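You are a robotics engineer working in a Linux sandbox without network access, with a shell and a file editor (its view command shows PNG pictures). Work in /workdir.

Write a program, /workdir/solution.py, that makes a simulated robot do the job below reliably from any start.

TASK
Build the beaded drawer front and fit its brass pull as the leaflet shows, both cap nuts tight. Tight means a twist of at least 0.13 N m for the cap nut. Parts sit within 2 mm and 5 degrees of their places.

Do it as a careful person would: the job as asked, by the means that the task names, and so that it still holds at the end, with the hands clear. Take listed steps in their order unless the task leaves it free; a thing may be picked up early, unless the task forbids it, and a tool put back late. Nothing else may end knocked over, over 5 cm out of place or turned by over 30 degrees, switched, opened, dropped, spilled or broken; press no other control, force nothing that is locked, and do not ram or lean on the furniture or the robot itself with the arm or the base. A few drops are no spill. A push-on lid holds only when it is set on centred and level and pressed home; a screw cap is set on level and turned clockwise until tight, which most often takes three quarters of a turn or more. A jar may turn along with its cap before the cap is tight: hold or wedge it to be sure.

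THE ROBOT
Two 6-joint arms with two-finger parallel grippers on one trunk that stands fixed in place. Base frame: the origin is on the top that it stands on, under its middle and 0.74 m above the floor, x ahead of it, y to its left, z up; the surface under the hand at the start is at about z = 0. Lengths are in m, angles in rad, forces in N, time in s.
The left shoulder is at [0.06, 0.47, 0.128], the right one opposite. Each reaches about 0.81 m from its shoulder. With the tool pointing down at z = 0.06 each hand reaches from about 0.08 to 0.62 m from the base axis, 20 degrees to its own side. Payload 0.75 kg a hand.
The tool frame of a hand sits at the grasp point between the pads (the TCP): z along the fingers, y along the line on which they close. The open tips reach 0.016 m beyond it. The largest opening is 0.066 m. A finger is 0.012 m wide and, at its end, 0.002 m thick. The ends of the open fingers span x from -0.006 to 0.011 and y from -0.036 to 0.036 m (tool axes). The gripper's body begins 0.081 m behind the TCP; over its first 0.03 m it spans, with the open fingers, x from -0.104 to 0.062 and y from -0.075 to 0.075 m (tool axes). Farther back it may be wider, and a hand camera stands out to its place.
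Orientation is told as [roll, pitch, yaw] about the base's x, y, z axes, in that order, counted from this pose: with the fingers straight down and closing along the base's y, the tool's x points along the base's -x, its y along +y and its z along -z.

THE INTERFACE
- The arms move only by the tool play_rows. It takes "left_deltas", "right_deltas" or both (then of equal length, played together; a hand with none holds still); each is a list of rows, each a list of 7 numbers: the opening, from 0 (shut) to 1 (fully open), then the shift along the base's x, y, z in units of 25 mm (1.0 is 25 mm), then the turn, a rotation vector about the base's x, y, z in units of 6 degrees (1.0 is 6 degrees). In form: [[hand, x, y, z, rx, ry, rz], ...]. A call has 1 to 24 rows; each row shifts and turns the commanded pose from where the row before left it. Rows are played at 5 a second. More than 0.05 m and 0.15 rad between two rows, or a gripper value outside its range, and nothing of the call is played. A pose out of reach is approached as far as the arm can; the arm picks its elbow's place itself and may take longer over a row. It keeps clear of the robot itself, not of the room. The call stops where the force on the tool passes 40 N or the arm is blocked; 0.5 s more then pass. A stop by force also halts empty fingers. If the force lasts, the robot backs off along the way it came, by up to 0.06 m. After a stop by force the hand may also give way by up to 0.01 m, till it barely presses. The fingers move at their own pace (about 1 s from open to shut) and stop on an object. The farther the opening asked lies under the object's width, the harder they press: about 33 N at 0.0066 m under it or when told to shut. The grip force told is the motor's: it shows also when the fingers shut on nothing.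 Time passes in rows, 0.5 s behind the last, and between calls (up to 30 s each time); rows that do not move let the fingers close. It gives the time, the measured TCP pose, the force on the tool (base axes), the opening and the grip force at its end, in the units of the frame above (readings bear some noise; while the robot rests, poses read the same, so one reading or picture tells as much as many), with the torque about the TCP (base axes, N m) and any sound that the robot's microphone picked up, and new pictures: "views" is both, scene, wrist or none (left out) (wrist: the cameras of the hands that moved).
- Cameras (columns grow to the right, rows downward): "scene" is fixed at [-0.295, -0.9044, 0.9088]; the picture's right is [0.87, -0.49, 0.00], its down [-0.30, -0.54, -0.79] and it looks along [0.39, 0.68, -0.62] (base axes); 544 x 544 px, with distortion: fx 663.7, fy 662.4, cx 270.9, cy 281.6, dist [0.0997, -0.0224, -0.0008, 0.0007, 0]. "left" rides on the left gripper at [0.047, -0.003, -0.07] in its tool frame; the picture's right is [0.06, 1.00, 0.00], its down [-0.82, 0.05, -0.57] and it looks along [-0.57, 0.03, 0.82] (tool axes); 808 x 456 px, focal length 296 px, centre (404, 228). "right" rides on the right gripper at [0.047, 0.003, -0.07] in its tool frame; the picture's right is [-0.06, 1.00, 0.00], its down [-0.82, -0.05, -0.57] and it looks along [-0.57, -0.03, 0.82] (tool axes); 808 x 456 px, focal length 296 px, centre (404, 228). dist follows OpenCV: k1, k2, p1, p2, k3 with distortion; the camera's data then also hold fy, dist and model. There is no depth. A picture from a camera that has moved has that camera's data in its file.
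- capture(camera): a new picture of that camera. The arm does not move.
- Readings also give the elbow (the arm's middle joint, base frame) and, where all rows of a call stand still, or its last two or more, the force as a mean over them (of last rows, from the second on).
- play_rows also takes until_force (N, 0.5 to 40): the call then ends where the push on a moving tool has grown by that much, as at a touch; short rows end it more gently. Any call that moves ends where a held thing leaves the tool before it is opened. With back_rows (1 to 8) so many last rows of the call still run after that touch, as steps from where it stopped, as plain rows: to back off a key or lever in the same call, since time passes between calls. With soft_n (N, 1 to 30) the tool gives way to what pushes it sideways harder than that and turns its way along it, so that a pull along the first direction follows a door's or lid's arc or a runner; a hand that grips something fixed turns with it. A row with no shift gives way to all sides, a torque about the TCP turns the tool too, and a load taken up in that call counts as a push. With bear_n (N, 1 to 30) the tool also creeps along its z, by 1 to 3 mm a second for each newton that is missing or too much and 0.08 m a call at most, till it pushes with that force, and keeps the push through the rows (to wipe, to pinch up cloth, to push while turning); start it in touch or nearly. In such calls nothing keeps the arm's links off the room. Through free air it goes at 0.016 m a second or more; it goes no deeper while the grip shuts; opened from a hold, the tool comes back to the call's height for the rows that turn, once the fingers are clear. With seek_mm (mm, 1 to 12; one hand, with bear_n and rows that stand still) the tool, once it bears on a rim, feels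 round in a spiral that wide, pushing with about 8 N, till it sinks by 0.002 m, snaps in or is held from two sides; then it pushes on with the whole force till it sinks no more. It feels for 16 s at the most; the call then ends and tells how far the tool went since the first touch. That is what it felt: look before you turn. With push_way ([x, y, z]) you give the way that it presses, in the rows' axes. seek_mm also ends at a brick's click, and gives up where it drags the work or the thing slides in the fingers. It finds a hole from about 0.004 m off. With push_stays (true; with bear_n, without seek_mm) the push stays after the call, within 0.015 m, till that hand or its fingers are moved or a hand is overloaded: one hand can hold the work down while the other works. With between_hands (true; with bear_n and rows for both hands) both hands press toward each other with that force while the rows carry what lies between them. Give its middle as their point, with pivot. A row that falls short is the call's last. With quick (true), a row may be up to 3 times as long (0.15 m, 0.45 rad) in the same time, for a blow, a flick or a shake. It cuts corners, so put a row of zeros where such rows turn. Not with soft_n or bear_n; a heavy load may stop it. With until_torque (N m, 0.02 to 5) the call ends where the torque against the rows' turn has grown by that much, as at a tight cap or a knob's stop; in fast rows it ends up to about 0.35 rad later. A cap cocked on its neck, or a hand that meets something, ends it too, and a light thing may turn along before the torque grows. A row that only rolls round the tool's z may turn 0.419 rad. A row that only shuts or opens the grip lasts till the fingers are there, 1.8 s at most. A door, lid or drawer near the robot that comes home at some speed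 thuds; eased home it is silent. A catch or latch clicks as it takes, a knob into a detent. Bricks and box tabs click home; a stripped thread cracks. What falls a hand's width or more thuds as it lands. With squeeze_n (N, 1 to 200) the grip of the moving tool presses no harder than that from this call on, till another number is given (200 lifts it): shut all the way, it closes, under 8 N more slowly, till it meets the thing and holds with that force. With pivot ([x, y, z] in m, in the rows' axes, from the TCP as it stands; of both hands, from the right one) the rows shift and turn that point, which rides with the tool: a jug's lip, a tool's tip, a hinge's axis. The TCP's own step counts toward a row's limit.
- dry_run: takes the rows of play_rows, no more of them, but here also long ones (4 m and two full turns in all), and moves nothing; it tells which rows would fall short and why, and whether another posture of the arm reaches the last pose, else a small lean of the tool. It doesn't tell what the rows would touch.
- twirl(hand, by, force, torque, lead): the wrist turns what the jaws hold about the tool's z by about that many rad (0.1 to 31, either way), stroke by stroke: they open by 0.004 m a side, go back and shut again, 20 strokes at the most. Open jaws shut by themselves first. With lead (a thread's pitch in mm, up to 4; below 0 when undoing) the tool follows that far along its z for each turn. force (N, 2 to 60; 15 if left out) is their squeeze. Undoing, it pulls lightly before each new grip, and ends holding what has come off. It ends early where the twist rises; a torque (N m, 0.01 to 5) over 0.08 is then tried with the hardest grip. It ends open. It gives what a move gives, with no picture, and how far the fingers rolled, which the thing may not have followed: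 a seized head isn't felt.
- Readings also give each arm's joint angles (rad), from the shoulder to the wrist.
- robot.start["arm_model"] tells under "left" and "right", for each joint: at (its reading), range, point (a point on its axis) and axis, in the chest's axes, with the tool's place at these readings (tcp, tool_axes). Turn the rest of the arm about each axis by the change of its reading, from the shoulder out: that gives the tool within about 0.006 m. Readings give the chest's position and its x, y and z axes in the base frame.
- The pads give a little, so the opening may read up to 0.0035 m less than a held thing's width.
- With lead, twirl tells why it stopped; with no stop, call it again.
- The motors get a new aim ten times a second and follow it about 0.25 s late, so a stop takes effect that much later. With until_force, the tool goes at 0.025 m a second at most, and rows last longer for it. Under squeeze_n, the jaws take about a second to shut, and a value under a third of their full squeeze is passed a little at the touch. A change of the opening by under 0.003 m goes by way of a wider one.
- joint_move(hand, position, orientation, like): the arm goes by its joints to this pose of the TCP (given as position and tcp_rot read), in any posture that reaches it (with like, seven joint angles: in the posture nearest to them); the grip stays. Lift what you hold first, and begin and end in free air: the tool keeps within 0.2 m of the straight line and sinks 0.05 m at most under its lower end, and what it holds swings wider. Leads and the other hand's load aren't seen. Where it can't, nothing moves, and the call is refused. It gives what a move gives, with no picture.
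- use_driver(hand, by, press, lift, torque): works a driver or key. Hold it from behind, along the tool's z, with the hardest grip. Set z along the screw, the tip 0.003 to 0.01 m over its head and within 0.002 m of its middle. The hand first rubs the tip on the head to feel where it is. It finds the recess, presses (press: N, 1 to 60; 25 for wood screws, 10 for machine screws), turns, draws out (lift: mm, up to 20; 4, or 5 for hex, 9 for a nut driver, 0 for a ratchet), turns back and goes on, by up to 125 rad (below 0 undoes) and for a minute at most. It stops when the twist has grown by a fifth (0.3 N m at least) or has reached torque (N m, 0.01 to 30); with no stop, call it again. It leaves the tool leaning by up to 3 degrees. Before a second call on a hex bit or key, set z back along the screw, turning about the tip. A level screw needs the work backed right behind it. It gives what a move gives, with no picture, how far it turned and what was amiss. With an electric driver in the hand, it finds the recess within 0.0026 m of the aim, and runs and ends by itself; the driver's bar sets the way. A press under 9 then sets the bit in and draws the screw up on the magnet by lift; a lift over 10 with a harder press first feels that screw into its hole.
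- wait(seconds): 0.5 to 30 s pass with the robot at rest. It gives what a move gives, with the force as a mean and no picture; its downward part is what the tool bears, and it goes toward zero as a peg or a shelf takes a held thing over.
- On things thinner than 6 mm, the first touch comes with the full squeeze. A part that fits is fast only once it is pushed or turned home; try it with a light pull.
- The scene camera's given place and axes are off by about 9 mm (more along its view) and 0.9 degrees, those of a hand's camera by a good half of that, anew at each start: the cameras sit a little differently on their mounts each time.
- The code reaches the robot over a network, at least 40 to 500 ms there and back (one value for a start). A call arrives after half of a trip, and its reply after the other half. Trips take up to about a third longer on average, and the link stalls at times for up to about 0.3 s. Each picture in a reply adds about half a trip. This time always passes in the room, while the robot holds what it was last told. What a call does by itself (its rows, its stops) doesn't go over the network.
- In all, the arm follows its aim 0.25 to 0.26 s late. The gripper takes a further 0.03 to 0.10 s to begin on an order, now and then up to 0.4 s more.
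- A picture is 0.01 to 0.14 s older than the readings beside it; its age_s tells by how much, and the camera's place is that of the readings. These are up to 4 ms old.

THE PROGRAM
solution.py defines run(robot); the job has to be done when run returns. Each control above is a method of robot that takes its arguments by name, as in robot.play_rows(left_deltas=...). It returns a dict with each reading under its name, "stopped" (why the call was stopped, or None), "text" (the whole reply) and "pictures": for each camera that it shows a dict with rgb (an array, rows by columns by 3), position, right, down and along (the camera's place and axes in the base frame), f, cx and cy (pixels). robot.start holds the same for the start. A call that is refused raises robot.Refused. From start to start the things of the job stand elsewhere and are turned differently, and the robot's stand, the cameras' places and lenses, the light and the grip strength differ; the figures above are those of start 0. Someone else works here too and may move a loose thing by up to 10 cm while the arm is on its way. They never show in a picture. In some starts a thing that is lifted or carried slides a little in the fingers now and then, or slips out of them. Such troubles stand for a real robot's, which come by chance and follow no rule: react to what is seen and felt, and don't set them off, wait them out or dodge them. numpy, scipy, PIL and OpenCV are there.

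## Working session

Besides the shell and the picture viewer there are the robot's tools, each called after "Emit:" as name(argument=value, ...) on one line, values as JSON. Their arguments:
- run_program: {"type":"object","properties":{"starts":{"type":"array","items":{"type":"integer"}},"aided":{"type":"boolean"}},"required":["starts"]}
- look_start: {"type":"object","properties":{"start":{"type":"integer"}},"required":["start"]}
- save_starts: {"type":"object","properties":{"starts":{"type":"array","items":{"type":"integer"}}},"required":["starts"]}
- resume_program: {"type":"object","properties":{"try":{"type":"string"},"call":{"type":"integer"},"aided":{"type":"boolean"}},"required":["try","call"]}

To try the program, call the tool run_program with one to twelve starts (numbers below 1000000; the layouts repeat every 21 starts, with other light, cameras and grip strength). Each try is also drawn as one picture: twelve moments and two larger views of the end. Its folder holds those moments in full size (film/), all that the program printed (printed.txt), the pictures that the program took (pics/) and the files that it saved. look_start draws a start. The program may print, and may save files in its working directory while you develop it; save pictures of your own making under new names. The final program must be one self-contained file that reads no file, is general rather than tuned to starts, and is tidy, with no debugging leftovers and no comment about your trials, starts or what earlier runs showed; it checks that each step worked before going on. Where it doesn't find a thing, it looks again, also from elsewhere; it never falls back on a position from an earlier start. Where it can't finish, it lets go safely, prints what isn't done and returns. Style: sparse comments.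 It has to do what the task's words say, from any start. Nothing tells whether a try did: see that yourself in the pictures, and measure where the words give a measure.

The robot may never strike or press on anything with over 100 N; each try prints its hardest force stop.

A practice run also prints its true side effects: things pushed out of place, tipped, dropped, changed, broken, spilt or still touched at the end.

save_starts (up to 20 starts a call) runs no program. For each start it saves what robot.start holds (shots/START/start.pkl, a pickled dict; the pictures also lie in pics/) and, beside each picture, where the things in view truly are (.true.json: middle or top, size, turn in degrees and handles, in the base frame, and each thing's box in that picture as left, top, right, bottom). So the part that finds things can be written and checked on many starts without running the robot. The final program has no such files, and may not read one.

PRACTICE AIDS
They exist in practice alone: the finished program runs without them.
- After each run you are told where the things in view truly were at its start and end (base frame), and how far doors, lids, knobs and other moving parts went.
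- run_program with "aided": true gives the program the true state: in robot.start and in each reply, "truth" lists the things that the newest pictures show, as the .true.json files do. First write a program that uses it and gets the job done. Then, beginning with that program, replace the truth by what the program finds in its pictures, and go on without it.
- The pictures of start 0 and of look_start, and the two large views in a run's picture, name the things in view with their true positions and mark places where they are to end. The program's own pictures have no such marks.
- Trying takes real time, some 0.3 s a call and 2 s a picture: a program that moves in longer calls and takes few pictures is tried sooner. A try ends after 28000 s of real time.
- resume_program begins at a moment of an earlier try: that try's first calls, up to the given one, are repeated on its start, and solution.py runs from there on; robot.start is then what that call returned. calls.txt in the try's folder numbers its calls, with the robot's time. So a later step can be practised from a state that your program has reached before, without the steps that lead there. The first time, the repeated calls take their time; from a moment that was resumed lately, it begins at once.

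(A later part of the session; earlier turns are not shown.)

```bash
cd /workdir && cat src/d_world.py
```

```text
# ---------------------------------------------------------------- finding and following things

NEEDED = {'short frame piece': 2, 'long frame piece': 2, 'long bead': 2, 'short bead': 2,
          FOOT: 2, BAR: 1, NUT: 2}
LOOKALIKES = [FRAMES, ('long bead', 'short bead', BAR), (FOOT, NUT)]
JITTER = spread(0.1, 0.1, 0.1, 0.5, 0.5, 0.5)
TRUNK = 0.04
CELL, CORNER, CELLS = 1.5 * MM, np.array([-0.12, -0.66]), (620, 880)


def opened(mask, radius):
    """The part of a map's mask that discs of this radius cover."""
    core = cv2.distanceTransform(np.uint8(mask), cv2.DIST_L2, 3) * CELL > radius
    return cv2.distanceTransform(np.uint8(~core), cv2.DIST_L2, 3) * CELL < radius + 2 * CELL


def footprint(points):
    return cv2.convexHull(np.int32(np.round((points[:, :2] - CORNER) / CELL)))


def disc(centre, radius):
    middle = np.int32((centre - CORNER) / CELL).tolist()
    return cv2.circle(np.zeros(CELLS[::-1], np.uint8), middle, int(radius / CELL), 1, -1)


class Plan:
    """A picture laid onto a map of the table."""

    def __init__(self, view):
        C = inv(view.pose) @ shift(*CORNER, 0.012)
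        K = np.array([[view.f, 0, view.centre[0]], [0, view.f, view.centre[1]], [0, 0, 1]])
        H = K @ np.c_[C[:3, :2] * CELL, C[:3, 3]]
        rows, columns = np.indices(view.light.shape)
        rays = view.rays(np.c_[columns.ravel(), rows.ravel()]) @ view.pose[2, :3]
        usable = (view.hidden == 0) & (rays.reshape(rows.shape) < -0.55)
        layers = np.dstack([view.yellow, view.light, view.red, np.float32(usable)])
        layers = cv2.warpPerspective(layers, H, CELLS, flags=cv2.INTER_LINEAR | cv2.WARP_INVERSE_MAP)
        ahead = H[2, 0] * np.arange(CELLS[0]) + H[2, 1] * np.arange(CELLS[1])[:, None] + H[2, 2] > 0.03
        self.shown = (layers[..., 3] > 0.99) & ahead
        bright = np.percentile(view.light[usable][::7], 70)
        warm = usable & (view.light > bright - 0.7)
        warm &= view.yellow > np.percentile(view.yellow[warm][::7], 85) - 0.6
        self.yellow = layers[..., 0] - np.percentile(view.yellow[warm][::7], 70)
        self.light = layers[..., 1] - bright
        red = layers[..., 2] - np.median(view.red[warm][::7])
        self.wood = self.shown & (self.yellow > -0.58) & (self.light > -1.5) & (red > -0.4)
        self.glare = self.shown & (layers[..., 1] > -0.05)
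        self.eye, self.ground = view.pose[:3, 3], self.wood | self.glare
        self.taken = np.zeros(CELLS[::-1], np.uint8)

    def onto(self, points, height):
        """Where the lines of sight through these points meet a level."""
        return self.eye + (points - self.eye) * (self.eye[2] - height) / (self.eye[2] - points[..., 2:])

    def admit(self, things, stuff):
        """Lets a part lie on or against known things, and blots out those of its own material."""
        ground = np.uint8(self.ground)
        for thing in things:
            for solid in thing.shape.solids:
                hull = footprint(self.onto(apply(thing.pose, solid.points), 0.012))
                cv2.fillConvexPoly(ground, hull, 1)
                if solid.stuff == stuff:
                    cv2.polylines(cv2.fillConvexPoly(self.taken, hull, 1), [hull], True, 1, 2)
        self.ground = ground > 0

    def masks(self, stuff):
        if stuff == BRASS:
            return [self.yellow > level for level in np.arange(-0.45, 0.75, 0.1)]
        dark = [self.light < -d for d in (0.9, 1.4, 1.9)] + [self.yellow < -d for d in (0.5, 0.65)]
        return dark + [mask & ~opened(mask & self.shown, 0.031) for mask in dark[1::2]]

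    def patches(self, stuff):
        """Boxes round the patches of this material that lie among wood: x, y, length, width, yaw."""
        for mask in self.masks(stuff):
            mask = np.uint8(mask & self.shown & (self.taken == 0))
            for contour in cv2.findContours(mask, cv2.RETR_LIST, cv2.CHAIN_APPROX_SIMPLE)[0]:
                area = -cv2.contourArea(contour, True)
                if area * CELL ** 2 < (9 * MM) ** 2:
                    continue
                middle, (a, b), angle = cv2.minAreaRect(contour)
                corners = cv2.boxPoints((middle, (a + 6, b + 6), angle))
                around = np.linspace(corners, np.roll(corners, 1, axis=0), 8).reshape(-1, 2)
                i, j = np.clip(around, 0, np.array(CELLS) - 1).astype(int).T
                if area > 0.55 * a * b and self.ground[j, i].sum() > max(6, 0.6 * self.shown[j, i].sum()):
                    yield (*(CORNER + CELL * np.array(middle)), (max(a, b) + 1) * CELL, (min(a, b) + 1) * CELL,
                           np.radians(angle + 90 * (b > a)))

    def guesses(self, shapes, level):
        """Poses that the patches suggest, as (whole, shape, x, y, yaw); a cut patch may be either end."""
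        patches = {}
        for shape in shapes:
            stuff, (length, width, height) = shape.solids[0].stuff, shape.size
            if stuff not in patches:
                patches[stuff] = list(self.patches(stuff))
            length, width = max(length, width), min(length, width)
            for x, y, a, b, yaw in patches[stuff]:
                middle = np.array([x, y, 0.012])
                middle = self.onto(middle, level(shape, *self.onto(middle, 0.03)[:2])[0] + height / 2)
                a, b = np.array([a, b]) * (self.eye[2] - middle[2]) / (self.eye[2] - 0.012)
                if 0.7 * width - 2 * MM < b < 1.15 * width + height and a < 1.08 * length + height:
                    whole = a > 0.88 * length - 3 * MM
                    ends = [0] if whole else [length - a, a - length] if a > max(0.45 * length, 0.045) else []
                    for end in ends:
                        yield whole, shape, *(middle[:2] + end / 2 * np.array([np.cos(yaw), np.sin(yaw)])), yaw

    def best_match(self, shape, region):
        """Where the map is most like a shape's dark top with wood all round it: score, x, y and yaw."""
        matches, region = [], np.ascontiguousarray(region[::4, ::4])
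        image = np.float32(self.wood) - (self.shown & ~self.wood & ~self.glare)
        image = cv2.resize(image, None, fx=0.25, fy=0.25, interpolation=cv2.INTER_AREA)
        for yaw in np.radians(np.arange(0, 180, 4)):
            dark = np.zeros((280, 280), np.uint8)
            for solid in shape.solids:
                if solid.stuff == DARK:
                    points = apply(flat(*CORNER + 140 * CELL, 0, yaw), solid.points)
                    cv2.fillConvexPoly(dark, footprint(points), 1)
            near = cv2.dilate(dark, np.ones((27, 27))) - dark
            pattern = np.float32(near / near.sum() - dark / dark.sum())
            pattern = 16 * cv2.resize(pattern, None, fx=0.25, fy=0.25, interpolation=cv2.INTER_AREA)
            _, score, _, at = cv2.minMaxLoc(cv2.filter2D(image, -1, pattern, borderType=cv2.BORDER_CONSTANT), region)
            matches.append((score, *(CORNER + 4 * CELL * np.array(at)), yaw))
        return max(matches)


def overlap(*placed):
    """The share of the smaller of two placed shapes that lies over or under the larger."""
    (small, T), (large, U) = sorted(placed, key=lambda pair: np.prod(pair[0].size[:2]))
    grid = np.array(list(itertools.product(np.linspace(-0.5, 0.5, 25), np.linspace(-0.5, 0.5, 5), [0.5]))) * small.size
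    grid = apply(T, grid)[:, :2] - apply(U, large.size * (0, 0, 0.5))[:2]
    return np.all(abs(grid @ turn(2, yaw_of(U))[:2, :2]) < large.size[:2] / 2, axis=1).mean()


def postures(kind):
    return [SHAPES[kind]] + [shape for shape in TOPPLED if shape.kind == kind]


def tumbled(shape):
    """Doubt about the pose of a part that has fallen and may lean on something."""
    length, width, _ = shape.size
    return spread(4, 4, 6, min(250, 8 / width), min(120, 9 / length), np.clip(8 / length, 60, 300))


class World:
    def __init__(self):
        self.belief = Belief()
        self.things = []
        self.front, self.needed, self.fitted = None, dict(NEEDED), []
        self.clear = np.zeros(CELLS[::-1], np.uint8)
        self.heights, self.bad_spots, self.misses = np.zeros(CELLS[::-1]), [], []

    def add(self, shape, T, covariance, parent=None):
        thing = Thing(self.belief, shape, T, covariance, parent)
        self.things.append(thing)
        return thing

    def tie(self, thing, view):
        """A thing that was placed on the table by a view shares that view's error along the table."""
        view.arm.take(view.reply)
        shared = adjoint(inv(thing.pose)) @ view.arm.camera.frame()[1] * np.array([1, 1, 0, 0, 0, 1])[:, None]
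        self.belief.rewrite(thing.index, np.eye(len(self.belief.P))[thing.index] + shared)
        view.arm.take(view.arm.reply)

    def remove(self, thing):
        self.things.remove(thing)
        self.belief.forget(thing)

    def merge(self, part, local):
        self.front.shape = self.front.shape.joined(part.shape, local)
        self.needed[part.kind] -= 1
        self.fitted.append((part.shape, local))
        self.remove(part)

    def unmerge(self, number):
        shape, local = self.fitted.pop(number)
        self.needed[shape.kind] += 1
        self.front.shape = SHAPES[FRONT]
        for other in self.fitted:
            self.front.shape = self.front.shape.joined(*other)

    def open_view(self, arm):
        """The arm's newest picture, with the camera's mount calibrated on the fingers."""
        view, fingers = View(arm.reply['pictures'][arm.side]), finger_shape(arm.width)
        T, H = self.belief.relative(arm, arm.camera)
        S = H @ self.belief.P @ H.T + 4 * JITTER
        view.held = [(t.shape, T @ t.local) for t in self.things if t.parent is arm]
        fit = view.best_fit(fingers, T, S, view.held, 16 if S[0, 0] > (2 * MM) ** 2 else 1)
        if fit.support > 0.6 and fit.seen > 30:
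            self.belief.update(H, 4 * JITTER, fit.information, fit.evidence)
        view.hide_fingers(fingers, inv(arm.camera.local))
        view.arm, view.reply, view.pose = arm, arm.reply, arm.camera.pose
        return view

    def scene(self, view, without=None):
        back = inv(view.pose)
        hands = [t.parent for t in self.things if isinstance(t.parent, Linkage) and t.parent is not view.arm]
        return ([(t.shape, back @ t.pose) for t in self.things if t is not without]
                + [(finger_shape(hand.width), back @ hand.pose) for hand in hands])

    def follow(self, view, thing, tries=1, starts=()):
        """Fits a thing where it is expected, and learns from the fit if the picture bears it out."""
        T, H = self.belief.relative(thing, view.arm.camera)
        if not view.covers(thing.shape, T):
            return Fit(np.zeros(6))
        S = H @ self.belief.P @ H.T + JITTER
        fit = view.best_fit(thing.shape, T, S, self.scene(view, thing), tries, starts)
        if fit.good:
            self.belief.update(H, JITTER, fit.information, fit.evidence)
            view.pose = view.arm.camera.pose
        return fit

    def sighting(self, view):
        """The drawer front in a view whose camera may be far from where it is read: score and pose in the view."""
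        shape, region = SHAPES[FRONT], np.ones(CELLS[::-1], np.uint8)
        if self.front:
            shape, region = self.front.shape, disc(self.front.pose[:2, 3], 0.16)
        likeness, x, y, yaw = Plan(view).best_match(shape, region)
        if likeness > (0.4 if self.front else 0.9):
            T = inv(view.pose) @ flat(x, y, 0, yaw)
            fit = view.best_fit(shape, T, spread(8, 8, 12, 40, 40, 40), view.held, 6)
            if fit.seen > 80 and fit.support > 0.7:
                return fit.seen * fit.strength ** 4, T @ expand(fit.step)
        return 0, None

    def register(self, view, T):
        """Ties the drawer front to where a view shows it."""
        T = view.pose @ T
        if self.front is None:
            self.front = self.add(SHAPES[FRONT], flat(*T[:2, 3], 0, yaw_of(T)), spread(40, 40, 0.2, 1, 1, 800))
        change = inv(self.front.pose) @ T
        if change[0, 0] < 0:
            change = change @ turn(2, np.pi)
        return self.follow(view, self.front, 1, [offset(change)]).good

    def calibrate(self, views):
        """Ties one arm's views to the drawer front, beginning with the one that shows it best."""
        arm, sightings = views[0].arm, [self.sighting(view) for view in views]
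        order = sorted(range(len(views)), key=lambda k: -sightings[k][0])
        found = sightings[order[0]][0] > 0
        for k in order if found else ():
            view, T = views[k], sightings[k][1]
            arm.take(view.reply)
            view.pose = arm.camera.pose
            if k == order[0]:
                found = self.register(view, T)
            else:
                self.follow(view, self.front, 3)
        arm.take(arm.reply)
        return found

    def on_front(self, x, y):
        return np.all(abs(apply(inv(self.front.pose), (x, y, 0))[:2]) < self.front.shape.size[:2] / 2)

    def level(self, shape, x, y):
        """Likely height of a loose thing's bottom there, and the doubt about it in mm."""
        if self.on_front(x, y):
            return 0.027, 5
        return 0.011 if shape is SHAPES[BAR] else 0.004, 3

    def rate(self, views, shape, T, P, tries):
        """Fits a guess in the views that show it best; gives its mean strength, its pose and their covariance."""
        noise, fits = spread(1.5, 1.5, 1.5, 3, 3, 3), []
        cover = [view.covers(shape, inv(view.pose) @ T) for view in views]
        for k in np.argsort(cover)[::-1][:4]:
            if cover[k] < 0.4 * max(cover) or not cover[k]:
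                break
            tries = 1 if any(f.good for f in fits) else tries
            fit = views[k].best_fit(shape, inv(views[k].pose) @ T, P + noise, self.scene(views[k]), tries)
            if fit.good:
                gain = P @ np.linalg.inv(P + noise)
                after = np.linalg.inv(np.linalg.inv(P + noise) + fit.information)
                T, P = T @ expand(gain @ fit.step), P - gain @ (P + noise - after) @ gain.T
            if fit.seen > 10:
                fits.append(fit)
                if not any(f.good for f in fits) and len(fits) > 1:
                    break
        if not any(f.good for f in fits):
            return 0.0, T, P
        strength = np.average([f.strength for f in fits], weights=[f.seen for f in fits])
        for end in (-0.5, 0.5) if shape.kind in FRAMES else ():
            steps = [view.step_at(inv(view.pose) @ T, end * shape.size[0]) for view in views]
            steps = [step for step in steps if step is not None]
            strength -= 0.25 * (np.median(steps) < 0.6) if steps else 0.12
        return strength, T, P

    def loose(self, kind):
        return [thing for thing in self.things if thing.kind == kind]

    def missing(self):
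        return [kind for kind, count in self.needed.items() if len(self.loose(kind)) < count]

    def occupied(self, shape, T, fallen=False):
        """Whether a known thing is there; a part that has fallen may lie on others."""
        middle = apply(inv(self.front.pose) @ T, shape.size * (0, 0, 0.5))
        if any(solid.distance(middle) < 0 for solid in self.front.shape.solids if solid.stuff == BRASS):
            return True
        return any(overlap((shape, T), (t.shape, t.pose)) > 0.3 * fallen for t in self.things
                   if t.parent is None and not (fallen and t.shape.solids[0].stuff != shape.solids[0].stuff))

    def offers(self, views, guesses, fallen=False):
        for _, shape, x, y, yaw in distinct(guesses):
            z, doubt = self.level(shape, x, y)
            T = flat(x, y, z, yaw)
            if np.hypot(x, abs(y) - 0.47) < 0.74 and x < 0.7 and not self.occupied(shape, T, fallen):
                P = tumbled(shape) if fallen else spread(3, 3, doubt, 1, 1, 400 if shape.size[0] < 0.03 else 30)
                yield *self.rate(views, shape, T, P, 5 if fallen or shape.kind == FOOT else 2), shape

    def accept(self, views, shape, T, P):
        thing = self.add(shape, T, 2 * P + spread(3, 3, 2, 1, 1, 50))
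        self.tie(thing, max(views, key=lambda view: view.covers(shape, inv(view.pose) @ T)))
        return thing

    def discover(self, views):
        """Adds the missing parts that stand in these views, and maps the bare wood."""
        for view in views:
            view.arm.take(view.reply)
            view.pose = view.arm.camera.pose
        for arm in {view.arm for view in views}:
            arm.take(arm.reply)
        guesses = []
        for view in views:
            plan = Plan(view)
            guesses += plan.guesses([SHAPES[kind] for kind in self.missing()], self.level)
            self.clear |= opened(plan.wood, 0.012) & plan.wood
        known, offers = len(self.things), []
        for whole in (True, False):
            wanted = [guess for guess in guesses if guess[0] == whole and guess[1].kind in self.missing()]
            for thing in self.things[known:]:
                self.remove(thing)
            offers += self.offers(views, wanted)
            for strength, T, P, shape in sorted(offers, key=lambda o: (0.45 - o[0]) * max(o[3].size[0], 0.025)):
                enough = strength > (0.6 if 'bead' in shape.kind else 0.52)
                if enough and shape.kind in self.missing() and not self.occupied(shape, T):
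                    self.accept(views, shape, T, P)
        for thing in self.things:
            hull = footprint(apply(thing.pose, thing.shape.corners))
            cv2.polylines(cv2.fillConvexPoly(self.clear, hull, 1), [hull], True, 1, 14)
        self.heights = np.minimum(0.27, 1.8 * CELL * cv2.distanceTransform(1 - self.clear, cv2.DIST_L2, 3))
        self.heights[disc(np.zeros(2), TRUNK) > 0] = 0.5

    def leads(self, views, kind, near=None):
        """Poses, the likeliest first, at which a part may have come down in any posture."""
        shapes, guesses, leads = postures(kind)[:2], [], []
        for view in views:
            plan = Plan(view)
            plan.admit([t for t in self.things if t.parent is None], shapes[0].solids[0].stuff)
            guesses += plan.guesses(shapes, self.level)

        def away(point):
            return 0 if near is None else norm(point - near[:2, 3])

        def merit(offer):
            """Spots where the hand has come up empty before are the less likely."""
            point = offer[1][:2, 3]
            return offer[0] - away(point) - 0.1 * sum(norm(point - T[:2, 3]) < 0.015 for T in self.misses)

        if near is not None:
            guesses += [(True, shape, *near[:2, 3], yaw_of(near)) for shape in shapes]
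        offers = self.offers(views, [g for g in guesses if away(g[2:4]) < 0.2], True)
        for strength, T, _, shape in sorted(offers, key=merit, reverse=True):
            T = T @ shift(z=shape.size[2] / 2)
            if strength > 0.5 and all(norm(T[:2, 3] - U[:2, 3]) > 0.015 for U in leads):
                leads.append(T)
        return leads

    def rival(self, views, shape, T, P):
        """How well a frame piece of the other length fits where this one seems to lie."""
        others = [SHAPES[kind] for kind in FRAMES if kind != shape.kind and shape.kind in FRAMES]
        return max((self.rate(views, other, T @ shift(x=end * (other.size - shape.size)[0] / 2), 4 * P, 1)[0]
                    for other in others for end in (-1, 0, 1)), default=0)

    def examine(self, views, kind, middle):
        """Tries all ways in which a part may lie about this middle, and adds it if one is borne out."""
        middle, trials, results = flat(*middle[:3, 3], yaw_of(middle)), [], []
        for shape in postures(kind):
            if 'bead' in kind:
                ways = turn(0, np.radians([0, 45] if shape in postures(kind)[:2] else []))
            else:
                ways = turn(2, np.arange(0, 2 * np.pi / len(shape.turns), np.pi / 4) if kind in (FOOT, NUT) else [0])
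            trials += [(shape, middle @ way @ shift(z=-shape.size[2] / 2)) for way in ways]
        for shape, T in trials:
            _, T, P = self.rate(views, shape, T, tumbled(shape), 4)
            strength, T, P = self.rate(views, shape, T, 4 * P, 1)
            holes = sum(view.hollowness(shape, inv(view.pose) @ T) for view in views) if kind in (FOOT, NUT) else 0
            results.append((strength + 0.03 * holes, shape, T, P))
        strength, shape, T, P = max(results, key=lambda result: result[0])
        if 'bead' in kind and T[2, 2] < np.sqrt(0.5):
            # it is rolled so far that its other pair of sides is the one to grip
            middle, shape = T @ shift(z=shape.size[2] / 2), postures(kind)[shape is SHAPES[kind]]
            ways = middle @ turn(0, np.radians([-90, 90])) @ shift(z=-shape.size[2] / 2)
            T = ways[ways[:, 2, 2].argmax()]
        note('  examine', kind, postures(kind).index(shape), '%.2f' % strength, T[:3, 3] * 1e3, 'lean %.0f' % np.degrees(np.arccos(T[2, 2])))
        if strength > max(0.66, self.rival(views, shape, T, P)) and not self.occupied(shape, T, True):
            part = self.accept(views, shape, T, P + spread(0, 0, 0, 60, 0, 0))
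            part.may_be_inverted = 'bead' in kind
            return part


def distinct(guesses):
    kept = []
    for guess in guesses:
        _, shape, x, y, yaw = guess
        period = 2 * np.pi / len(shape.turns)
        if not any(g[1] is shape and np.hypot(g[2] - x, g[3] - y) < 7 * MM and abs(wrap(g[4] - yaw, period)) < 0.8
                   for g in kept):
            kept.append(guess)
    return kept
```

```bash
cd /workdir && cat src/e_arm.py src/f_plan.py
```

```text
# ---------------------------------------------------------------- moving the arms

OPENING = 0.066


class Trouble(Exception):
    """A step did not go as planned."""


class Arm(Linkage):
    """Commands an arm joint by joint, ahead of each joint by its droop and its friction."""

    DROOP = np.array([0, 0.032, 0.038, 0, 0.03, 0])
    FRICTION = np.array([5.5, 11, 8, 0, 0, 5]) * MM
    FINE = [1, 3, 4]

    def __init__(self, belief, side, robot):
        super().__init__(belief, side, robot.start)
        self.robot, self.grip, self.aim = robot, 1.0, self.q
        self.bias = np.zeros(6)

    def lead(self, q, way):
        return q + self.DROOP * self.levers(q) + self.bias + way * self.FRICTION

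    def learn(self, way, gain):
        behind = self.aim - self.lead(self.q, way)
        self.bias += np.where(self.FRICTION > 0, gain * (abs(way) > 0.9), 0.3) * np.clip(behind, -8 * MM, 8 * MM)

    def call(self, name, **arguments):
        try:
            self.reply = getattr(self.robot, name)(**arguments)
        except self.robot.Refused as refusal:
            raise Trouble(str(refusal)) from None
        self.take(self.reply)
        return self.reply

    def jump(self, T):
        """Goes by the joints through free air; afterwards the commanded pose is known exactly."""
        self.aim = self.lead(self.joints_for(T), 0)
        T = self.chain(self.aim)[0]
        angles = Rotation.from_matrix((T @ DOWN)[:3, :3]).as_euler('xyz')
        self.call('joint_move', hand=self.side, position=T[:3, 3].tolist(), orientation=angles.tolist())

    def play(self, aims, picture=False, **options):
        poses = [self.chain(q)[0] for q in (self.aim, *aims)]
        rows = []
        for A, B in zip(poses, poses[1:]):
            move, swing = (B - A)[:3, 3], rotvec(B @ inv(A))
            count = 1 + int(max(norm(move) / 0.048, norm(swing) / 0.145))
            rows += [[self.grip, *(move / 0.025 / count), *(swing / np.radians(6) / count)]] * count
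        for first in range(0, len(rows), 24):
            views = 'wrist' if picture and first + 24 >= len(rows) else 'none'
            batch = {self.side + '_deltas': np.array(rows[first:first + 24]).tolist()}
            self.call('play_rows', views=views, **batch, **options)
            if self.reply['stopped']:
                self.aim = self.lead(self.q, 0)
                raise Trouble(self.reply['stopped'])
        self.aim = aims[-1]

    def route(self, goals, pace):
        """Joint angles along straight lines of the tool, eased at each goal."""
        path = [self.q]
        for goal in goals:
            q0, q1 = path[-1], self.joints_for(goal)
            a, b = self.chain(q0)[0][:3, 3], self.chain(q1)[0][:3, 3]
            turning = max(abs(q1 - q0)[[0, 5]].sum(), abs(q1 - q0)[3:].max())
            count = int(np.ceil(1.3 * max(norm(b - a) / pace, turning / 0.09, 1)))
            shares = np.arange(1, count + 1) / count
            shares -= 0.3 * np.sin(2 * np.pi * shares) / (2 * np.pi)
            line = [pose(self.chain(q0 + f * (q1 - q0))[0][:3, :3], a + f * (b - a)) for f in shares]
            path += list(np.clip(self.solve(np.array(line)), self.LOW, self.HIGH))

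    def glide(self, *goals, pace=0.025, picture=False, free=True):
        path = self.route(goals, pace)
        ways = np.clip(np.diff(path, axis=0) / (0.2 * MM), -1, 1)
        aims = [self.lead(q, way) for q, way in zip(path[1:], ways)]
        self.play(aims + aims[-1:] * picture, picture)
        if free:
            self.learn(ways[-1] * (abs(path[-1] - path[-3]) > 2 * MM), 0.3 if pace > 0.01 else 0.5)

    def settle(self, goal, within=2.5, rounds=4):
        """Closes in on a pose till no joint with friction is more than so many mrad off."""
        for _ in range(rounds):
            change = self.joints_for(goal) - self.q
            off = (abs(change) > within * MM * np.array([1, 1.5, 1.5, 1, 1, 1])) & (self.FRICTION > 0)
            if not off.any():
                return
            change *= off | (self.FRICTION == 0)
            count = 2 + int(abs(change).max() / 0.02)
            self.play([self.lead(self.q + change * (k + 1) / count, np.sign(change)) for k in range(count)])
            self.learn(np.sign(change), 0.6)

    def creep(self, point, goals, picture=False, **options):
        """Takes a point that rides on the tool through nearby goals, by shoulder and wrist alone."""
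        twists = self.chain(self.q)[1][:, self.FINE]
        changes = np.zeros((len(goals), 6))
        changes[:, self.FINE] = np.linalg.solve(twists[:3] + np.cross(twists[3:].T, point).T, (goals - point).T).T
        self.play([self.lead(self.q + c, np.clip(c / MM, -1, 1)) for c in changes], picture, **options)

    def roll(self, angle, pace=0.4, picture=False, **options):
        """Turns the last joint alone to this angle; tells whether something stopped it."""
        change = angle - self.aim[5]
        count = 1 + int(abs(change) / pace)
        axis = self.chain(self.aim)[0][:3, 2]
        rows = [[self.grip, 0, 0, 0, *(axis * change / count / np.radians(6)).tolist()]] * count
        options[self.side + '_deltas'] = rows + [[self.grip, 0, 0, 0, 0, 0, 0]] * picture
        stopped = self.call('play_rows', views='wrist' if picture else 'none', **options)['stopped']
        self.aim = self.lead(self.q, 0) if stopped else np.r_[self.aim[:5], angle]
        return stopped

    @property
    def twist(self):
        return self.reply[self.side + '_ft_torque'][2]

    def set_grip(self, width, picture=False):
        self.grip = float(np.clip(width / OPENING, 0, 1))
        self.play([self.lead(self.q, 0)] * 2, picture)

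    def facing(self, azimuth, radius, height, tilt=0, roll=0):
        """A tool pose round the shoulder, its angles in degrees and mirrored for the right arm."""
        side = np.sign(self.shoulder[1])
        return (flat(*self.shoulder[:2], height, side * np.radians(azimuth)) @ shift(x=radius)
                @ turn(1, -np.radians(tilt)) @ DOWN @ turn(2, side * np.radians(roll)))

    def within_reach(self, T):
        """The pose, drawn toward the shoulder as far as it has to be."""
        inward = (self.shoulder - T[:3, 3] + self.links[2] * T[:3, 2])[:2]
        tries = np.array([shift(*d * inward / norm(inward)) @ T for d in np.arange(0, 0.2, 0.002)])
        return tries[np.argmax(self.solve(tries)[:, 2] - self.slack(self.q)[2] > self.LOW[2] + 0.04)]


# ---------------------------------------------------------------- choosing grasps and ways

FINGERTIPS = shift(2.6 * MM, 0, 16 * MM)
CARRY = 0.09


def opening_for(shape):
    return shape.size[1] + 0.015


def drawn_back(tool, distance):
    """The tool pose moved as nearly upward as it can be without going sideways between the fingers."""
    up = np.cross(tool[:3, 1], np.cross((0, 0, 1), tool[:3, 1]))
    return shift(*distance * up / norm(up)) @ tool


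def unleaned(part):
    """A part's pose, rolled back so far that a hand which takes it stays off the table."""
    lean, middle = np.arcsin(part.pose[2, 1]), shift(z=part.shape.size[2] / 2)
    excess = 0 if part.parent else lean - np.clip(lean, -0.5, 0.5)
    return part.pose @ middle @ turn(0, -excess) @ inv(middle)


def grasp_at(shape, x, degrees=0):
    centre = shift(z=FINGERTIPS[2, 3]) if shape is SHAPES[NUT] else FINGERTIPS
    tilt = np.radians(degrees)
    return shift(x, 0, shape.size[2] - shape.depth + 3 * MM * abs(np.sin(tilt))) @ turn(1, tilt) @ DOWN @ inv(centre)


def grasps(shape):
    """Tool poses in a part's frame, and what each costs."""
    length = shape.size[0]
    places, tilts = (0, -0.15 * length, 0.15 * length) if length > 0.05 else (0,), range(-30, 31, 10)
    if shape in TOPPLED and 'bead' in shape.kind:
        places, tilts = np.array([-1, 1]) * min(0.18 * length, 0.025), range(-20, 21, 10)
    elif shape.fall_axis == 1:
        tilts = range(-45, 46, 5)
    options = list(itertools.product(places, tilts, (0, np.pi) if len(shape.turns) == 1 else (0,)))
    return (np.array([turn(2, yaw) @ grasp_at(shape, x, tilt) for x, tilt, yaw in options]),
            np.array([80 * abs(x) + 4 * np.radians(tilt) ** 2 for x, tilt, _ in options]))


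def hand_points(opening):
    """Points on the hand, and the room that each should have under it."""
    wedge = finger_shape(opening).solids[0].points
    tips = np.vstack([wedge[:4] + f * (wedge[4:] - wedge[:4]) for f in (0, 0.05, 0.12, 0.25, 0.5, 1)])
    body = np.array(list(itertools.product((-104, -50, 10, 62), (-75, -25, 25, 75), (-81,)))) * MM
    points = np.vstack([tips, tips * (1, -1, 1), body])
    return points, 0.15 * (FINGERTIPS[2, 3] - points[:, 2])


def look_up(heights, points):
    i, j = np.moveaxis(np.rint((points[..., :2] - CORNER) / CELL).astype(int), -1, 0)
    return heights[np.clip(j, 0, CELLS[1] - 1), np.clip(i, 0, CELLS[0] - 1)]


class Terrain:
    """Heights over the table of all that is not held."""

    def __init__(self, world, without=None):
        self.front, self.tops = world.front, np.zeros(CELLS[::-1], np.float32)
        solids = [apply(thing.pose, solid.points) for thing in world.things
                  if thing is not without for solid in thing.shape.solids]
        for points in sorted(solids, key=lambda p: p[:, 2].max()):
            cv2.fillConvexPoly(self.tops, footprint(points), points[:, 2].max())
        self.tops = np.maximum(self.tops, world.heights)
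        self.broad = cv2.dilate(self.tops, np.ones((7, 7)))
        for point in world.bad_spots:
            self.broad[disc(point[:2], 0.015) > 0] = 0.1

    def intrusion(self, points, room):
        return np.maximum(0, (look_up(self.tops, points) + room - points[..., 2]).max(-1))

    def effort(self, arm, tools, opening, rise=0.022):
        """Cost of working at each of these tool poses; infinite out of reach."""
        leeway = np.minimum(arm.leeway(tools), arm.leeway(shift(z=rise) @ tools))
        cost, ok = np.full(leeway.shape, np.inf), leeway > 0
        points, room = hand_points(opening)
        depth = self.intrusion(apply(tools[ok], points), room)
        cost[ok] = 6 * np.exp(-leeway[ok] / 0.13) + 2 * np.sqrt(depth / MM) + depth / (5 * MM)
        return cost

    def spots(self, shape, count, margin=0.005):
        """Level places between the arms where a part can be set down, and what each costs."""
        steps = np.arange(-0.4, 0.4, 0.01)
        grid = self.front.pose @ np.array([shift(x, y) for x in steps for y in steps])
        grid = grid[(abs(grid[:, 1, 3]) < 0.2) & (abs(grid[:, 0, 3] - 0.3) < 0.2)]
        spots = (grid[:, None] @ turn(2, np.radians(np.arange(0, 180, 15)))).reshape(-1, 4, 4)
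        along, across = (np.linspace(-side / 2, side / 2, 2 + int(side / 0.007)) for side in shape.size[:2] + 2 * margin)
        points = apply(spots, np.array(list(itertools.product(along, across, (0,)))))
        top = spots[:, 2, 3] = look_up(self.broad, points).max(1)
        level = (look_up(self.tops, points) > top[:, None] - 2 * MM).mean(1)
        known = (top < 2 * MM) | (abs(top - 0.026) < 2 * MM) & (shape.solids[0].stuff == BRASS)
        cost = 10 * (1 - level) + 2 * (top < 0.02)
        keep = np.random.default_rng(0).permutation(np.flatnonzero((level > 0.85) & known))
        keep = keep[np.argsort(cost[keep].round(1), kind='stable')[:count]]
        return spots[keep], cost[keep]

    def way(self, arm, goal, load):
        """Poses to pass on the way to a goal so that the hand and its load stay clear."""
        points, room = hand_points(OPENING)
        if load:
            outline = np.linspace(load.shape.corners[:4], load.shape.corners[4:], 9).reshape(-1, 3)
            points, room = np.vstack([points, apply(load.local, outline)]), np.r_[room, np.zeros(len(outline))]
        middle = arm.true_pose((arm.q + arm.joints_for(goal)) / 2)
        inward = (arm.shoulder - middle[:3, 3])[:2]
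        options = [(0, [goal])] + [(0.02 * (pull + rise), [shift(*pull * inward / norm(inward), rise) @ middle, goal])
                                   for pull, rise in ((0.07, 0.03), (0.14, 0.03), (0.1, 0.09))]

        def cost(option):
            tools = np.array([arm.true_pose(q) for q in arm.route(option[1], 0.04)])
            return option[0] + self.intrusion(apply(tools, points), room + 0.012).max()
        return min(options, key=cost)[1]


class Planner:
    """Finds the cheapest way to bring a part to its goal, directly or by way of a spot on which it rests.

    The goal of an upright part is its place; that of a toppled one is a pose from which it falls the right way.
    """

    RELAY = 4

    def __init__(self, world, arms, part, target):
        self.arms, self.part, self.shape = arms, part, part.shape
        self.terrain = Terrain(world, part)
        self.grasps, self.costs = grasps(self.shape)
        self.turns = self.shape.turns
        self.goals, self.extra = target @ self.turns, 0
        if self.shape in TOPPLED and 'bead' not in part.kind:
            self.goals, self.extra = self.brinks()

    def brinks(self):
        shape = self.shape
        spots, cost = self.terrain.spots(shape, 1200 // len(self.turns), 0.012)
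        balance = np.degrees(np.arctan2(shape.size[1 - shape.fall_axis], shape.size[2]))
        options = [(spots @ turn(2, yaw) @ shape.rolled(shape.fall_axis, -balance - more) @ symmetry, cost + 40 / more)
                   for yaw in (0, np.pi) for more in (14, 24) for symmetry in self.turns]
        return np.concatenate([poses for poses, _ in options]), np.concatenate([cost for _, cost in options])[:, None]

    def efforts(self, arm, poses, grasps):
        """Costs by pose, symmetry and grasp."""
        tools = (poses[:, None] @ self.turns)[:, :, None] @ grasps
        return self.terrain.effort(arm, tools, opening_for(self.shape))

    def finish(self, arm, grasps):
        """Costs by goal and grasp."""
        if self.shape in TOPPLED:
            if 'bead' in self.part.kind:
                return np.zeros((1, len(grasps)))
            return self.terrain.effort(arm, self.goals[:, None] @ grasps, opening_for(self.shape)) + self.extra
        tools = (shift(z=0.008) @ self.goals)[:, None] @ grasps
        cost = self.terrain.effort(arm, tools, self.shape.size[1], 0.04 if self.part.kind == FOOT else 0.014)
        if self.part.kind == NUT:
            # a nut is turned about the tool's axis, and its first stroke has to be a long one
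            cost[:, grasps[:, 2, 2] > -0.995] = np.inf
            cost += 2 * np.maximum(0, arm.solve(tools)[..., 5] + 1.5)
        return cost

    def onward(self):
        """Spots, and the cost of finishing from each."""
        spots, cost = self.terrain.spots(self.shape, 5000 // max(2, len(self.turns)))
        if len(self.turns) == 1:
            spots, cost = np.concatenate([spots, spots @ turn(2, np.pi)]), np.tile(cost, 2)
        best = np.full(len(spots), np.inf)
        for arm in self.arms:
            rest = self.finish(arm, self.grasps).min(0, initial=np.inf) + self.costs
            ok = np.isfinite(rest)
            if ok.any():
                best = np.minimum(best, (self.efforts(arm, spots, self.grasps[ok]).min(1) + rest[ok]).min(1))
        ok = np.isfinite(best)
        return spots[ok], (best + cost + self.RELAY)[ok]

    def pick(self):
        """The cheapest first step: its cost, the arm, the part's symmetry and the grasp."""
        starts = np.array([self.efforts(arm, self.part.pose[None], self.grasps)[0] + self.costs for arm in self.arms])
        rests = np.array([self.finish(arm, self.grasps).min(0, initial=np.inf) for arm in self.arms])
        if (starts + rests[:, None]).min() > self.RELAY + 2:
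            spots, onward = self.onward()
            for k, arm in enumerate(self.arms):
                ok = np.isfinite(starts[k]).any(0)
                if ok.any() and len(spots):
                    relay = (self.efforts(arm, spots, self.grasps[ok]).min(1) + onward[:, None]).min(0)
                    rests[k, ok] = np.minimum(rests[k, ok], relay)
        total = starts + rests[:, None]
        k, s, g = np.unravel_index(total.argmin(), total.shape)
        return total.min(), self.arms[k], self.turns[s], self.grasps[g]

    def put(self, arm, aside=False):
        """Where the held part goes next: the pose, and whether that is its goal."""
        grasp = inv(self.part.local)[None]
        direct = self.finish(arm, grasp)[:, 0]
        cost = np.inf if aside else direct.min(initial=np.inf)
        if cost > self.RELAY + 2:
            spots, onward = self.onward()
            total = self.efforts(arm, spots, grasp)[..., 0] + onward[:, None]
            if len(spots) and total.min() < cost:
                k, s = np.unravel_index(total.argmin(), total.shape)
                return spots[k] @ self.turns[s], False
            if np.isinf(cost):
                raise Trouble('no place for the %s is within reach' % self.part.kind)
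        return self.goals[direct.argmin()], True
```

```bash
cd /workdir && sed -n 1,340p src/g_job.py
```

```text
# ---------------------------------------------------------------- the job

# the leaflet's steps: part, its places on the drawer front (x, y in mm), its height there,
# its turn in degrees, and the height at which it first meets its dowels, groove or stud
STEPS = [('short frame piece', [(-130, 0), (130, 0)], 12, 90, 26),
         ('long frame piece', [(0, -70), (0, 70)], 12, 0, 26),
         ('long bead', [(0, -45), (0, 45)], 12, 0, 26),
         ('short bead', [(-105, 0), (105, 0)], 12, 90, 26),
         (FOOT, [(-48, 0), (48, 0)], 26, 0, 62),
         (BAR, [(0, 0)], 46, 0, 62),
         (NUT, [(-48, 0), (48, 0)], 54, 0, 62)]
SURVEY = np.array([(-15, 0.2, 0.27, 0, 0), (-72, 0.2, 0.27, 0, 0), (-78, 0.34, 0.28, 0, 0), (-72, 0.47, 0.27, 12, 0),
                   (-55, 0.5, 0.22, 10, 75), (-55, 0.5, 0.22, 10, -75), (-48, 0.47, 0.27, 12, 0),
                   (-45, 0.34, 0.28, 0, 0), (-20, 0.47, 0.27, 12, 0), (-10, 0.34, 0.28, 0, 0)])
PARKED = (0, 0.22, 0.26)
MEETING = shift(0.27, 0, 0.13)
STUD, SEAT, THREAD, LEAD, STROKE = 48 * MM, 54 * MM, 6 * MM, 1 * MM, 2.7
# the pads creep, so a wrist that has come to rest reads only about half of the twist that it gave
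TIGHT, RESTING = 0.13, 0.5
# a picture that makes no sense shows as an error in the sums
MISHAPS = Trouble, ValueError, IndexError, cv2.error


def spiral(radius, count=12):
    angles = np.arange(count) * 2 * np.pi / 5.3
    return radius * np.sqrt(np.linspace(0.25, 1, count))[:, None] * np.c_[np.cos(angles), np.sin(angles), 0 * angles]


def fingertips_on(part):
    return inv(part.local) @ FINGERTIPS


class Job:
    def __init__(self, robot):
        self.world = World()
        self.arms = [Arm(self.world.belief, side, robot) for side in ('left', 'right')]
        self.steps = [(kind, [flat(x * MM, y * MM, z * MM, np.radians(yaw)) for x, y in places], rim * MM)
                      for kind, places, z, yaw, rim in STEPS]
        self.active, self.slot, self.surveys, self.attempts = self.arms[0], 0, 0, 0
        self.last_seen, self.faults, self.upset = {}, [], False
        self.frictions, self.free_run, self.second_goes = [], 0, 0
        for arm in self.arms:
            arm.reply = robot.start
            self.world.open_view(arm)

    def load(self, arm):
        return next((thing for thing in self.world.things if thing.parent is arm), None)

    def use(self, arm):
        if self.active is not arm:
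            self.park(self.active)
        self.active = arm

    def park(self, arm):
        self.travel(arm, arm.facing(*PARKED), picture=False)

    def raised(self, arm, tool):
        """The tool pose at carrying height."""
        load = self.load(arm)
        lowest = (tool @ FINGERTIPS)[2, 3]
        if load:
            lowest = min(lowest, apply(tool @ load.local, load.shape.corners)[:, 2].min())
        return arm.within_reach(shift(z=max(0, CARRY - lowest)) @ tool)

    def travel(self, arm, goal, picture=True):
        start = self.raised(arm, arm.pose)
        if start[2, 3] > arm.pose[2, 3] + 0.01:
            arm.glide(start, pace=0.02)
        load = self.load(arm)
        arm.glide(*Terrain(self.world, load).way(arm, goal, load), picture=picture)

    def recover(self):
        """Lifts the hands clear after a mishap, and checks that they still hold their loads."""
        for arm in sorted(self.arms, key=lambda arm: self.load(arm) is not None):
            part = self.load(arm)
            arm.play([arm.lead(arm.q, 0)] * 2)
            if part and arm.width < part.shape.size[1] - 4 * MM:
                self.lose(part)
            elif part:
                self.leave_on_stud(part)
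            if not self.load(arm):
                arm.set_grip(max(arm.width + 0.008, arm.grip * OPENING))
            if arm.pose[2, 3] < 0.18:
                arm.glide(arm.within_reach(drawn_back(arm.pose, 0.025)), pace=0.008)
                arm.glide(self.raised(arm, arm.pose))
            if arm is not self.active:
                self.park(arm)
            arm.jump(arm.pose)

    # ------------------------------------------------------------ looking for things

    def look(self, arm, tool, grip=0):
        arm.grip = 0 if self.load(arm) else grip
        self.travel(arm, arm.within_reach(tool))
        return self.world.open_view(arm)

    def look_around(self, point, arm=None, close=False):
        """Views of a point from three sides."""
        arm = arm or min(self.arms, key=lambda arm: norm(arm.shoulder - point) - 0.05 * (arm is self.active))
        self.use(arm)
        x, y = (point - arm.shoulder)[:2]
        azimuth, radius = np.degrees(np.arctan2(y, x)) * np.sign(arm.shoulder[1]), np.hypot(x, y)
        reach = np.clip(radius, 0.2, 0.58 if close else 0.5)
        points, room = hand_points(OPENING)
        for roll in (-90, 0, 90):
            tool = arm.facing(azimuth, reach, 0.105 if close else 0.22, 150 * max(0, radius - reach), roll)
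            tool = tool @ shift(x=0.02)
            rise = Terrain(self.world, self.load(arm)).intrusion(apply(tool, points), room + 0.01)
            yield self.look(arm, shift(z=min(rise, 0.06)) @ tool, close)

    def survey(self):
        """Looks over the whole table with both hands, each time from somewhat other places."""
        world, views = self.world, []
        swerve = np.array([4, 0.02, -0.02, 0, 25]) * np.sin(2 * self.surveys)
        self.surveys += 1
        for arm in self.arms:
            self.use(arm)
            own = [self.look(arm, arm.facing(*outlook + swerve)) for outlook in SURVEY]
            if not world.calibrate(own) and world.front:
                own += self.look_around(world.front.pose[:3, 3], arm)
                world.calibrate(own)
            views += own
        if not world.front:
            raise Trouble('the drawer front is not found')
        world.discover(views)
        return views

    def find_front(self):
        """Looks for the drawer front afresh, for it may have been moved."""
        world = self.world
        for view in self.look_around(world.front.pose[:3, 3], self.active):
            score, T = world.sighting(view)
            if score:
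                world.front.loosen(50, 50, 0, 0, 0, 300)
                if world.register(view, T):
                    note('  front', world.front.pose[:3, 3] * 1e3)
                    return
        raise Trouble('the drawer front is not found')

    def lose(self, part):
        self.last_seen[part.kind] = part.pose
        self.world.remove(part)

    def watch(self, T, close=False):
        views = []
        for view in self.look_around(T[:3, 3], close=close):
            self.world.follow(view, self.world.front)
            views.append(view)
        return views

    def identify(self, views, kind, near=None):
        """Looks closely at the likeliest spots in these views till one of them holds the part."""
        for lead in self.world.leads(views, kind, near)[:3]:
            if self.world.examine(views + self.watch(lead, close=True), kind, lead):
                return

    def search(self, kind):
        """Looks where a part was last seen, and then everywhere."""
        world, near = self.world, self.last_seen.pop(kind, None)
        if near is not None:
            self.identify(self.watch(near), kind, near)
        if not world.loose(kind):
            for thing in list(world.things):
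                if any({kind, thing.kind} <= set(kinds) for kinds in LOOKALIKES):
                    world.remove(thing)
            views = self.survey()
            note('  surveyed', [(t.kind, (t.pose[:2, 3] * 1e3).round().tolist()) for t in world.loose(kind)])
            if not world.loose(kind):
                self.identify(views, kind)

    # ------------------------------------------------------------ taking and letting go

    def close_in(self, arm, part, grasp):
        """Brings the fingers round a part in two steps, each after a look at it."""
        world = self.world
        part.loosen(2, 2, 1, 3, 3, 20)
        for distance in (part.shape.depth + 0.012, 0):
            view = world.open_view(arm)
            world.follow(view, world.front)
            if not world.follow(view, part, 3).good:
                return False
            arm.grip = opening_for(part.shape) / OPENING
            goal = arm.within_reach(drawn_back(unleaned(part) @ grasp, distance))
            arm.glide(goal, pace=0.012 if distance else 0.006, picture=bool(distance))
        arm.settle(unleaned(part) @ grasp, 2)
        return True

    def grip(self, arm, part, grasp):
        arm.set_grip(0)
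        if not -4 * MM < arm.width - part.shape.size[1] < 1.5 * MM:
            arm.set_grip(max(opening_for(part.shape), arm.width + 0.006))
            return False
        part.correct(offset(inv(part.pose) @ unleaned(part)))
        part.loosen(1, 3, 0.7, 30, 15, 40)
        part.attach(arm)
        T, H = self.world.belief.relative(part, arm)
        self.world.belief.observe(H[1::2], offset(inv(T) @ inv(grasp))[1::2], np.array([0.3, 20, 10]) * MM)
        self.attempts = 0
        note('  grasp', offset(inv(grasp @ FINGERTIPS) @ fingertips_on(part)) * 1e3)
        return True

    def pick(self, arm, part, grasp):
        self.use(arm)
        arm.grip = 1
        self.travel(arm, self.raised(arm, part.pose @ grasp))
        there = self.close_in(arm, part, grasp)
        if not (there and self.grip(arm, part, grasp)):
            self.world.misses.append(part.pose)
            self.lose(part)
            raise Trouble(('the grip missed the %s' if there else 'the %s is not where it was') % part.kind)
        if not self.leave_on_stud(part):
            arm.glide(arm.within_reach(shift(z=0.022) @ arm.pose), pace=0.008)

    def release(self, arm, part, parent, gap):
        arm.set_grip(part.shape.size[1] + 2 * gap)
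        part.attach(parent)
        part.loosen(3 if part.kind == 'long bead' else 1, 1, 3, 30, 30, 20)
        arm.glide(arm.within_reach(drawn_back(arm.pose, 0.024)), pace=0.008)
        arm.grip = 1
        arm.glide(self.raised(arm, arm.pose), pace=0.015, picture=True)
        return self.behold(arm, part)

    def behold(self, arm, part):
        view = self.world.open_view(arm)
        self.world.follow(view, self.world.front)
        return self.world.follow(view, part, 3).good

    def seated(self, arm, part, place, seen):
        """Whether a part that was let go lies at its place; in doubt it is looked at from both sides."""
        above = arm.pose
        for side in (1, -1, 0):
            miss = inv(place) @ part.local
            if part.kind == NUT:
                miss = miss @ turn(2, -yaw_of(miss))
            _, aside, high = abs(apply(miss, part.shape.corners) - part.shape.corners).max(0)
            note('  placed', seen, offset(miss) * 1e3, '%.1f %.1f' % (aside * 1e3, high * 1e3))
            if seen and aside < 3 * MM and high < 3.5 * MM and abs(yaw_of(miss)) < np.radians(3.5):
                return True
            if side:
                way = self.world.front.pose[:3, :3] @ place[:3, 1]
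                way *= side * np.sign(way @ (arm.shoulder - above[:3, 3]))
                part.loosen(1, 0.3, 3, 10, 30, 10)
                arm.glide(arm.within_reach(shift(*0.055 * way) @ above), picture=True)
                seen = self.behold(arm, part)
        return False

    def check_top(self, arm, bead):
        """Tells the round top of a held bead from its flat base, which the outline does not show."""
        self.travel(arm, arm.within_reach(shift(z=0.01) @ self.raised(arm, arm.pose)))
        self.slacken(arm, bead, 2, 20)
        bead.loosen(0, 0, 0, 20 if bead.shape not in TOPPLED else 150, 0, 0)
        view = self.world.open_view(arm)
        if not self.world.follow(view, bead, 6).good:
            raise Trouble('the %s is not seen in the hand' % bead.kind)
        standing, lying, inverted = postures(bead.kind)
        roundness = view.roundness(bead.shape, inv(view.pose) @ bead.pose)
        note('  round', bead.shape is lying, '%.1f' % roundness)
        bead.may_be_inverted = bead.shape is lying
        if roundness < 0 and bead.shape is lying:
            bead.relabel(turn(2, np.pi))
        elif roundness < 0:
            bead.shape = inverted

    def hand_over(self, giver, bead):
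        """Rolls a toppled bead by a quarter turn: one hand holds it out aslant, the other takes it."""
        world, taker = self.world, self.arms[1 - self.arms.index(giver)]
        shapes, held = postures(bead.kind), fingertips_on(bead)[0, 3]
        before, after = bead.shape, shapes[shapes.index(bead.shape) - 1]
        quarter = before.upright @ turn(2, np.pi * (held < 0)) @ inv(after.upright)
        offered = MEETING @ turn(0, -np.sign(taker.shoulder[1]) * np.pi / 4) @ shapes[0].turns
        tools = offered @ inv(bead.local @ quarter)
        self.travel(giver, tools[tools[:, 2, 2].argmin()])
        self.slacken(giver, bead, 2, 20)
        if not world.follow(world.open_view(giver), bead, 6).good:
            raise Trouble('the %s is not seen in the hand' % bead.kind)
        grasp = grasp_at(after, abs(fingertips_on(bead)[0, 3]) - min(0.36 * after.size[0], 0.045))
        bead.relabel(quarter)
        bead.shape = after
        try:
            taker.grip = 1
            self.travel(taker, drawn_back(bead.pose @ grasp, 0.08))
            if not (self.close_in(taker, bead, grasp) and self.grip(taker, bead, grasp)):
                raise Trouble('the %s is not handed over' % bead.kind)
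        except Trouble:
            bead.relabel(inv(quarter))
            bead.shape = before
            raise
        self.active = taker
        giver.set_grip(opening_for(before))
        giver.glide(drawn_back(giver.pose, 0.06), pace=0.012)
        self.park(giver)

    # ------------------------------------------------------------ setting down

    def slacken(self, arm, part, slide, swing):
        """Allows for a slide between the fingertips and a swing about them, in mm and mrad."""
        A = adjoint(inv(part.local) @ FINGERTIPS)
        self.world.belief.loosen(part.index, A @ spread(slide, 0.05, slide, 3, swing, 2) @ A.T)

    def look_down(self, arm, part, slide):
        """Measures the held part and the drawer front in one picture."""
        world = self.world
        self.slacken(arm, part, slide, 10 * slide)
        view = world.open_view(arm)
        held, front = world.follow(view, part, 3), world.follow(view, world.front, 3)
        if not held.good:
            held = world.follow(view, part, 6)
        note('  look', '%.2f %.2f' % (held.support, front.support), fingertips_on(part)[:3, 3] * 1e3)
        return held.good, front.good

    def lay_down(self, arm, part, spot):
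        def tool(height):
            return shift(z=height) @ spot @ inv(part.local)
        self.travel(arm, self.raised(arm, tool(0)))
        self.look_down(arm, part, 2)
        arm.glide(arm.within_reach(tool(0.02)), pace=0.015, picture=True)
        self.look_down(arm, part, 0.5)
        arm.glide(tool(0.004), pace=0.005)
        arm.settle(tool(0.004), 4)
        here = part.pose[:3, 3]
        arm.creep(here, np.linspace(here, np.r_[here[:2], spot[2, 3] - 0.004], 5))
        note('  down', (part.pose - spot)[:3, 3] * 1e3)
        if part.pose[2, 3] > spot[2, 3] + 0.006:
            self.world.bad_spots.append(spot[:3, 3])
            raise Trouble('the %s does not come to rest' % part.kind)
        return self.release(arm, part, None, 0.006)

    def insert(self, arm, part, place, rim):
        world = self.world

        def goal(height):
            return world.front.pose @ shift(z=height - place[2, 3]) @ place

        def tool(height):
            return goal(height) @ inv(part.local)

        def height():
            return (inv(world.front.pose) @ part.pose)[2, 3]
```

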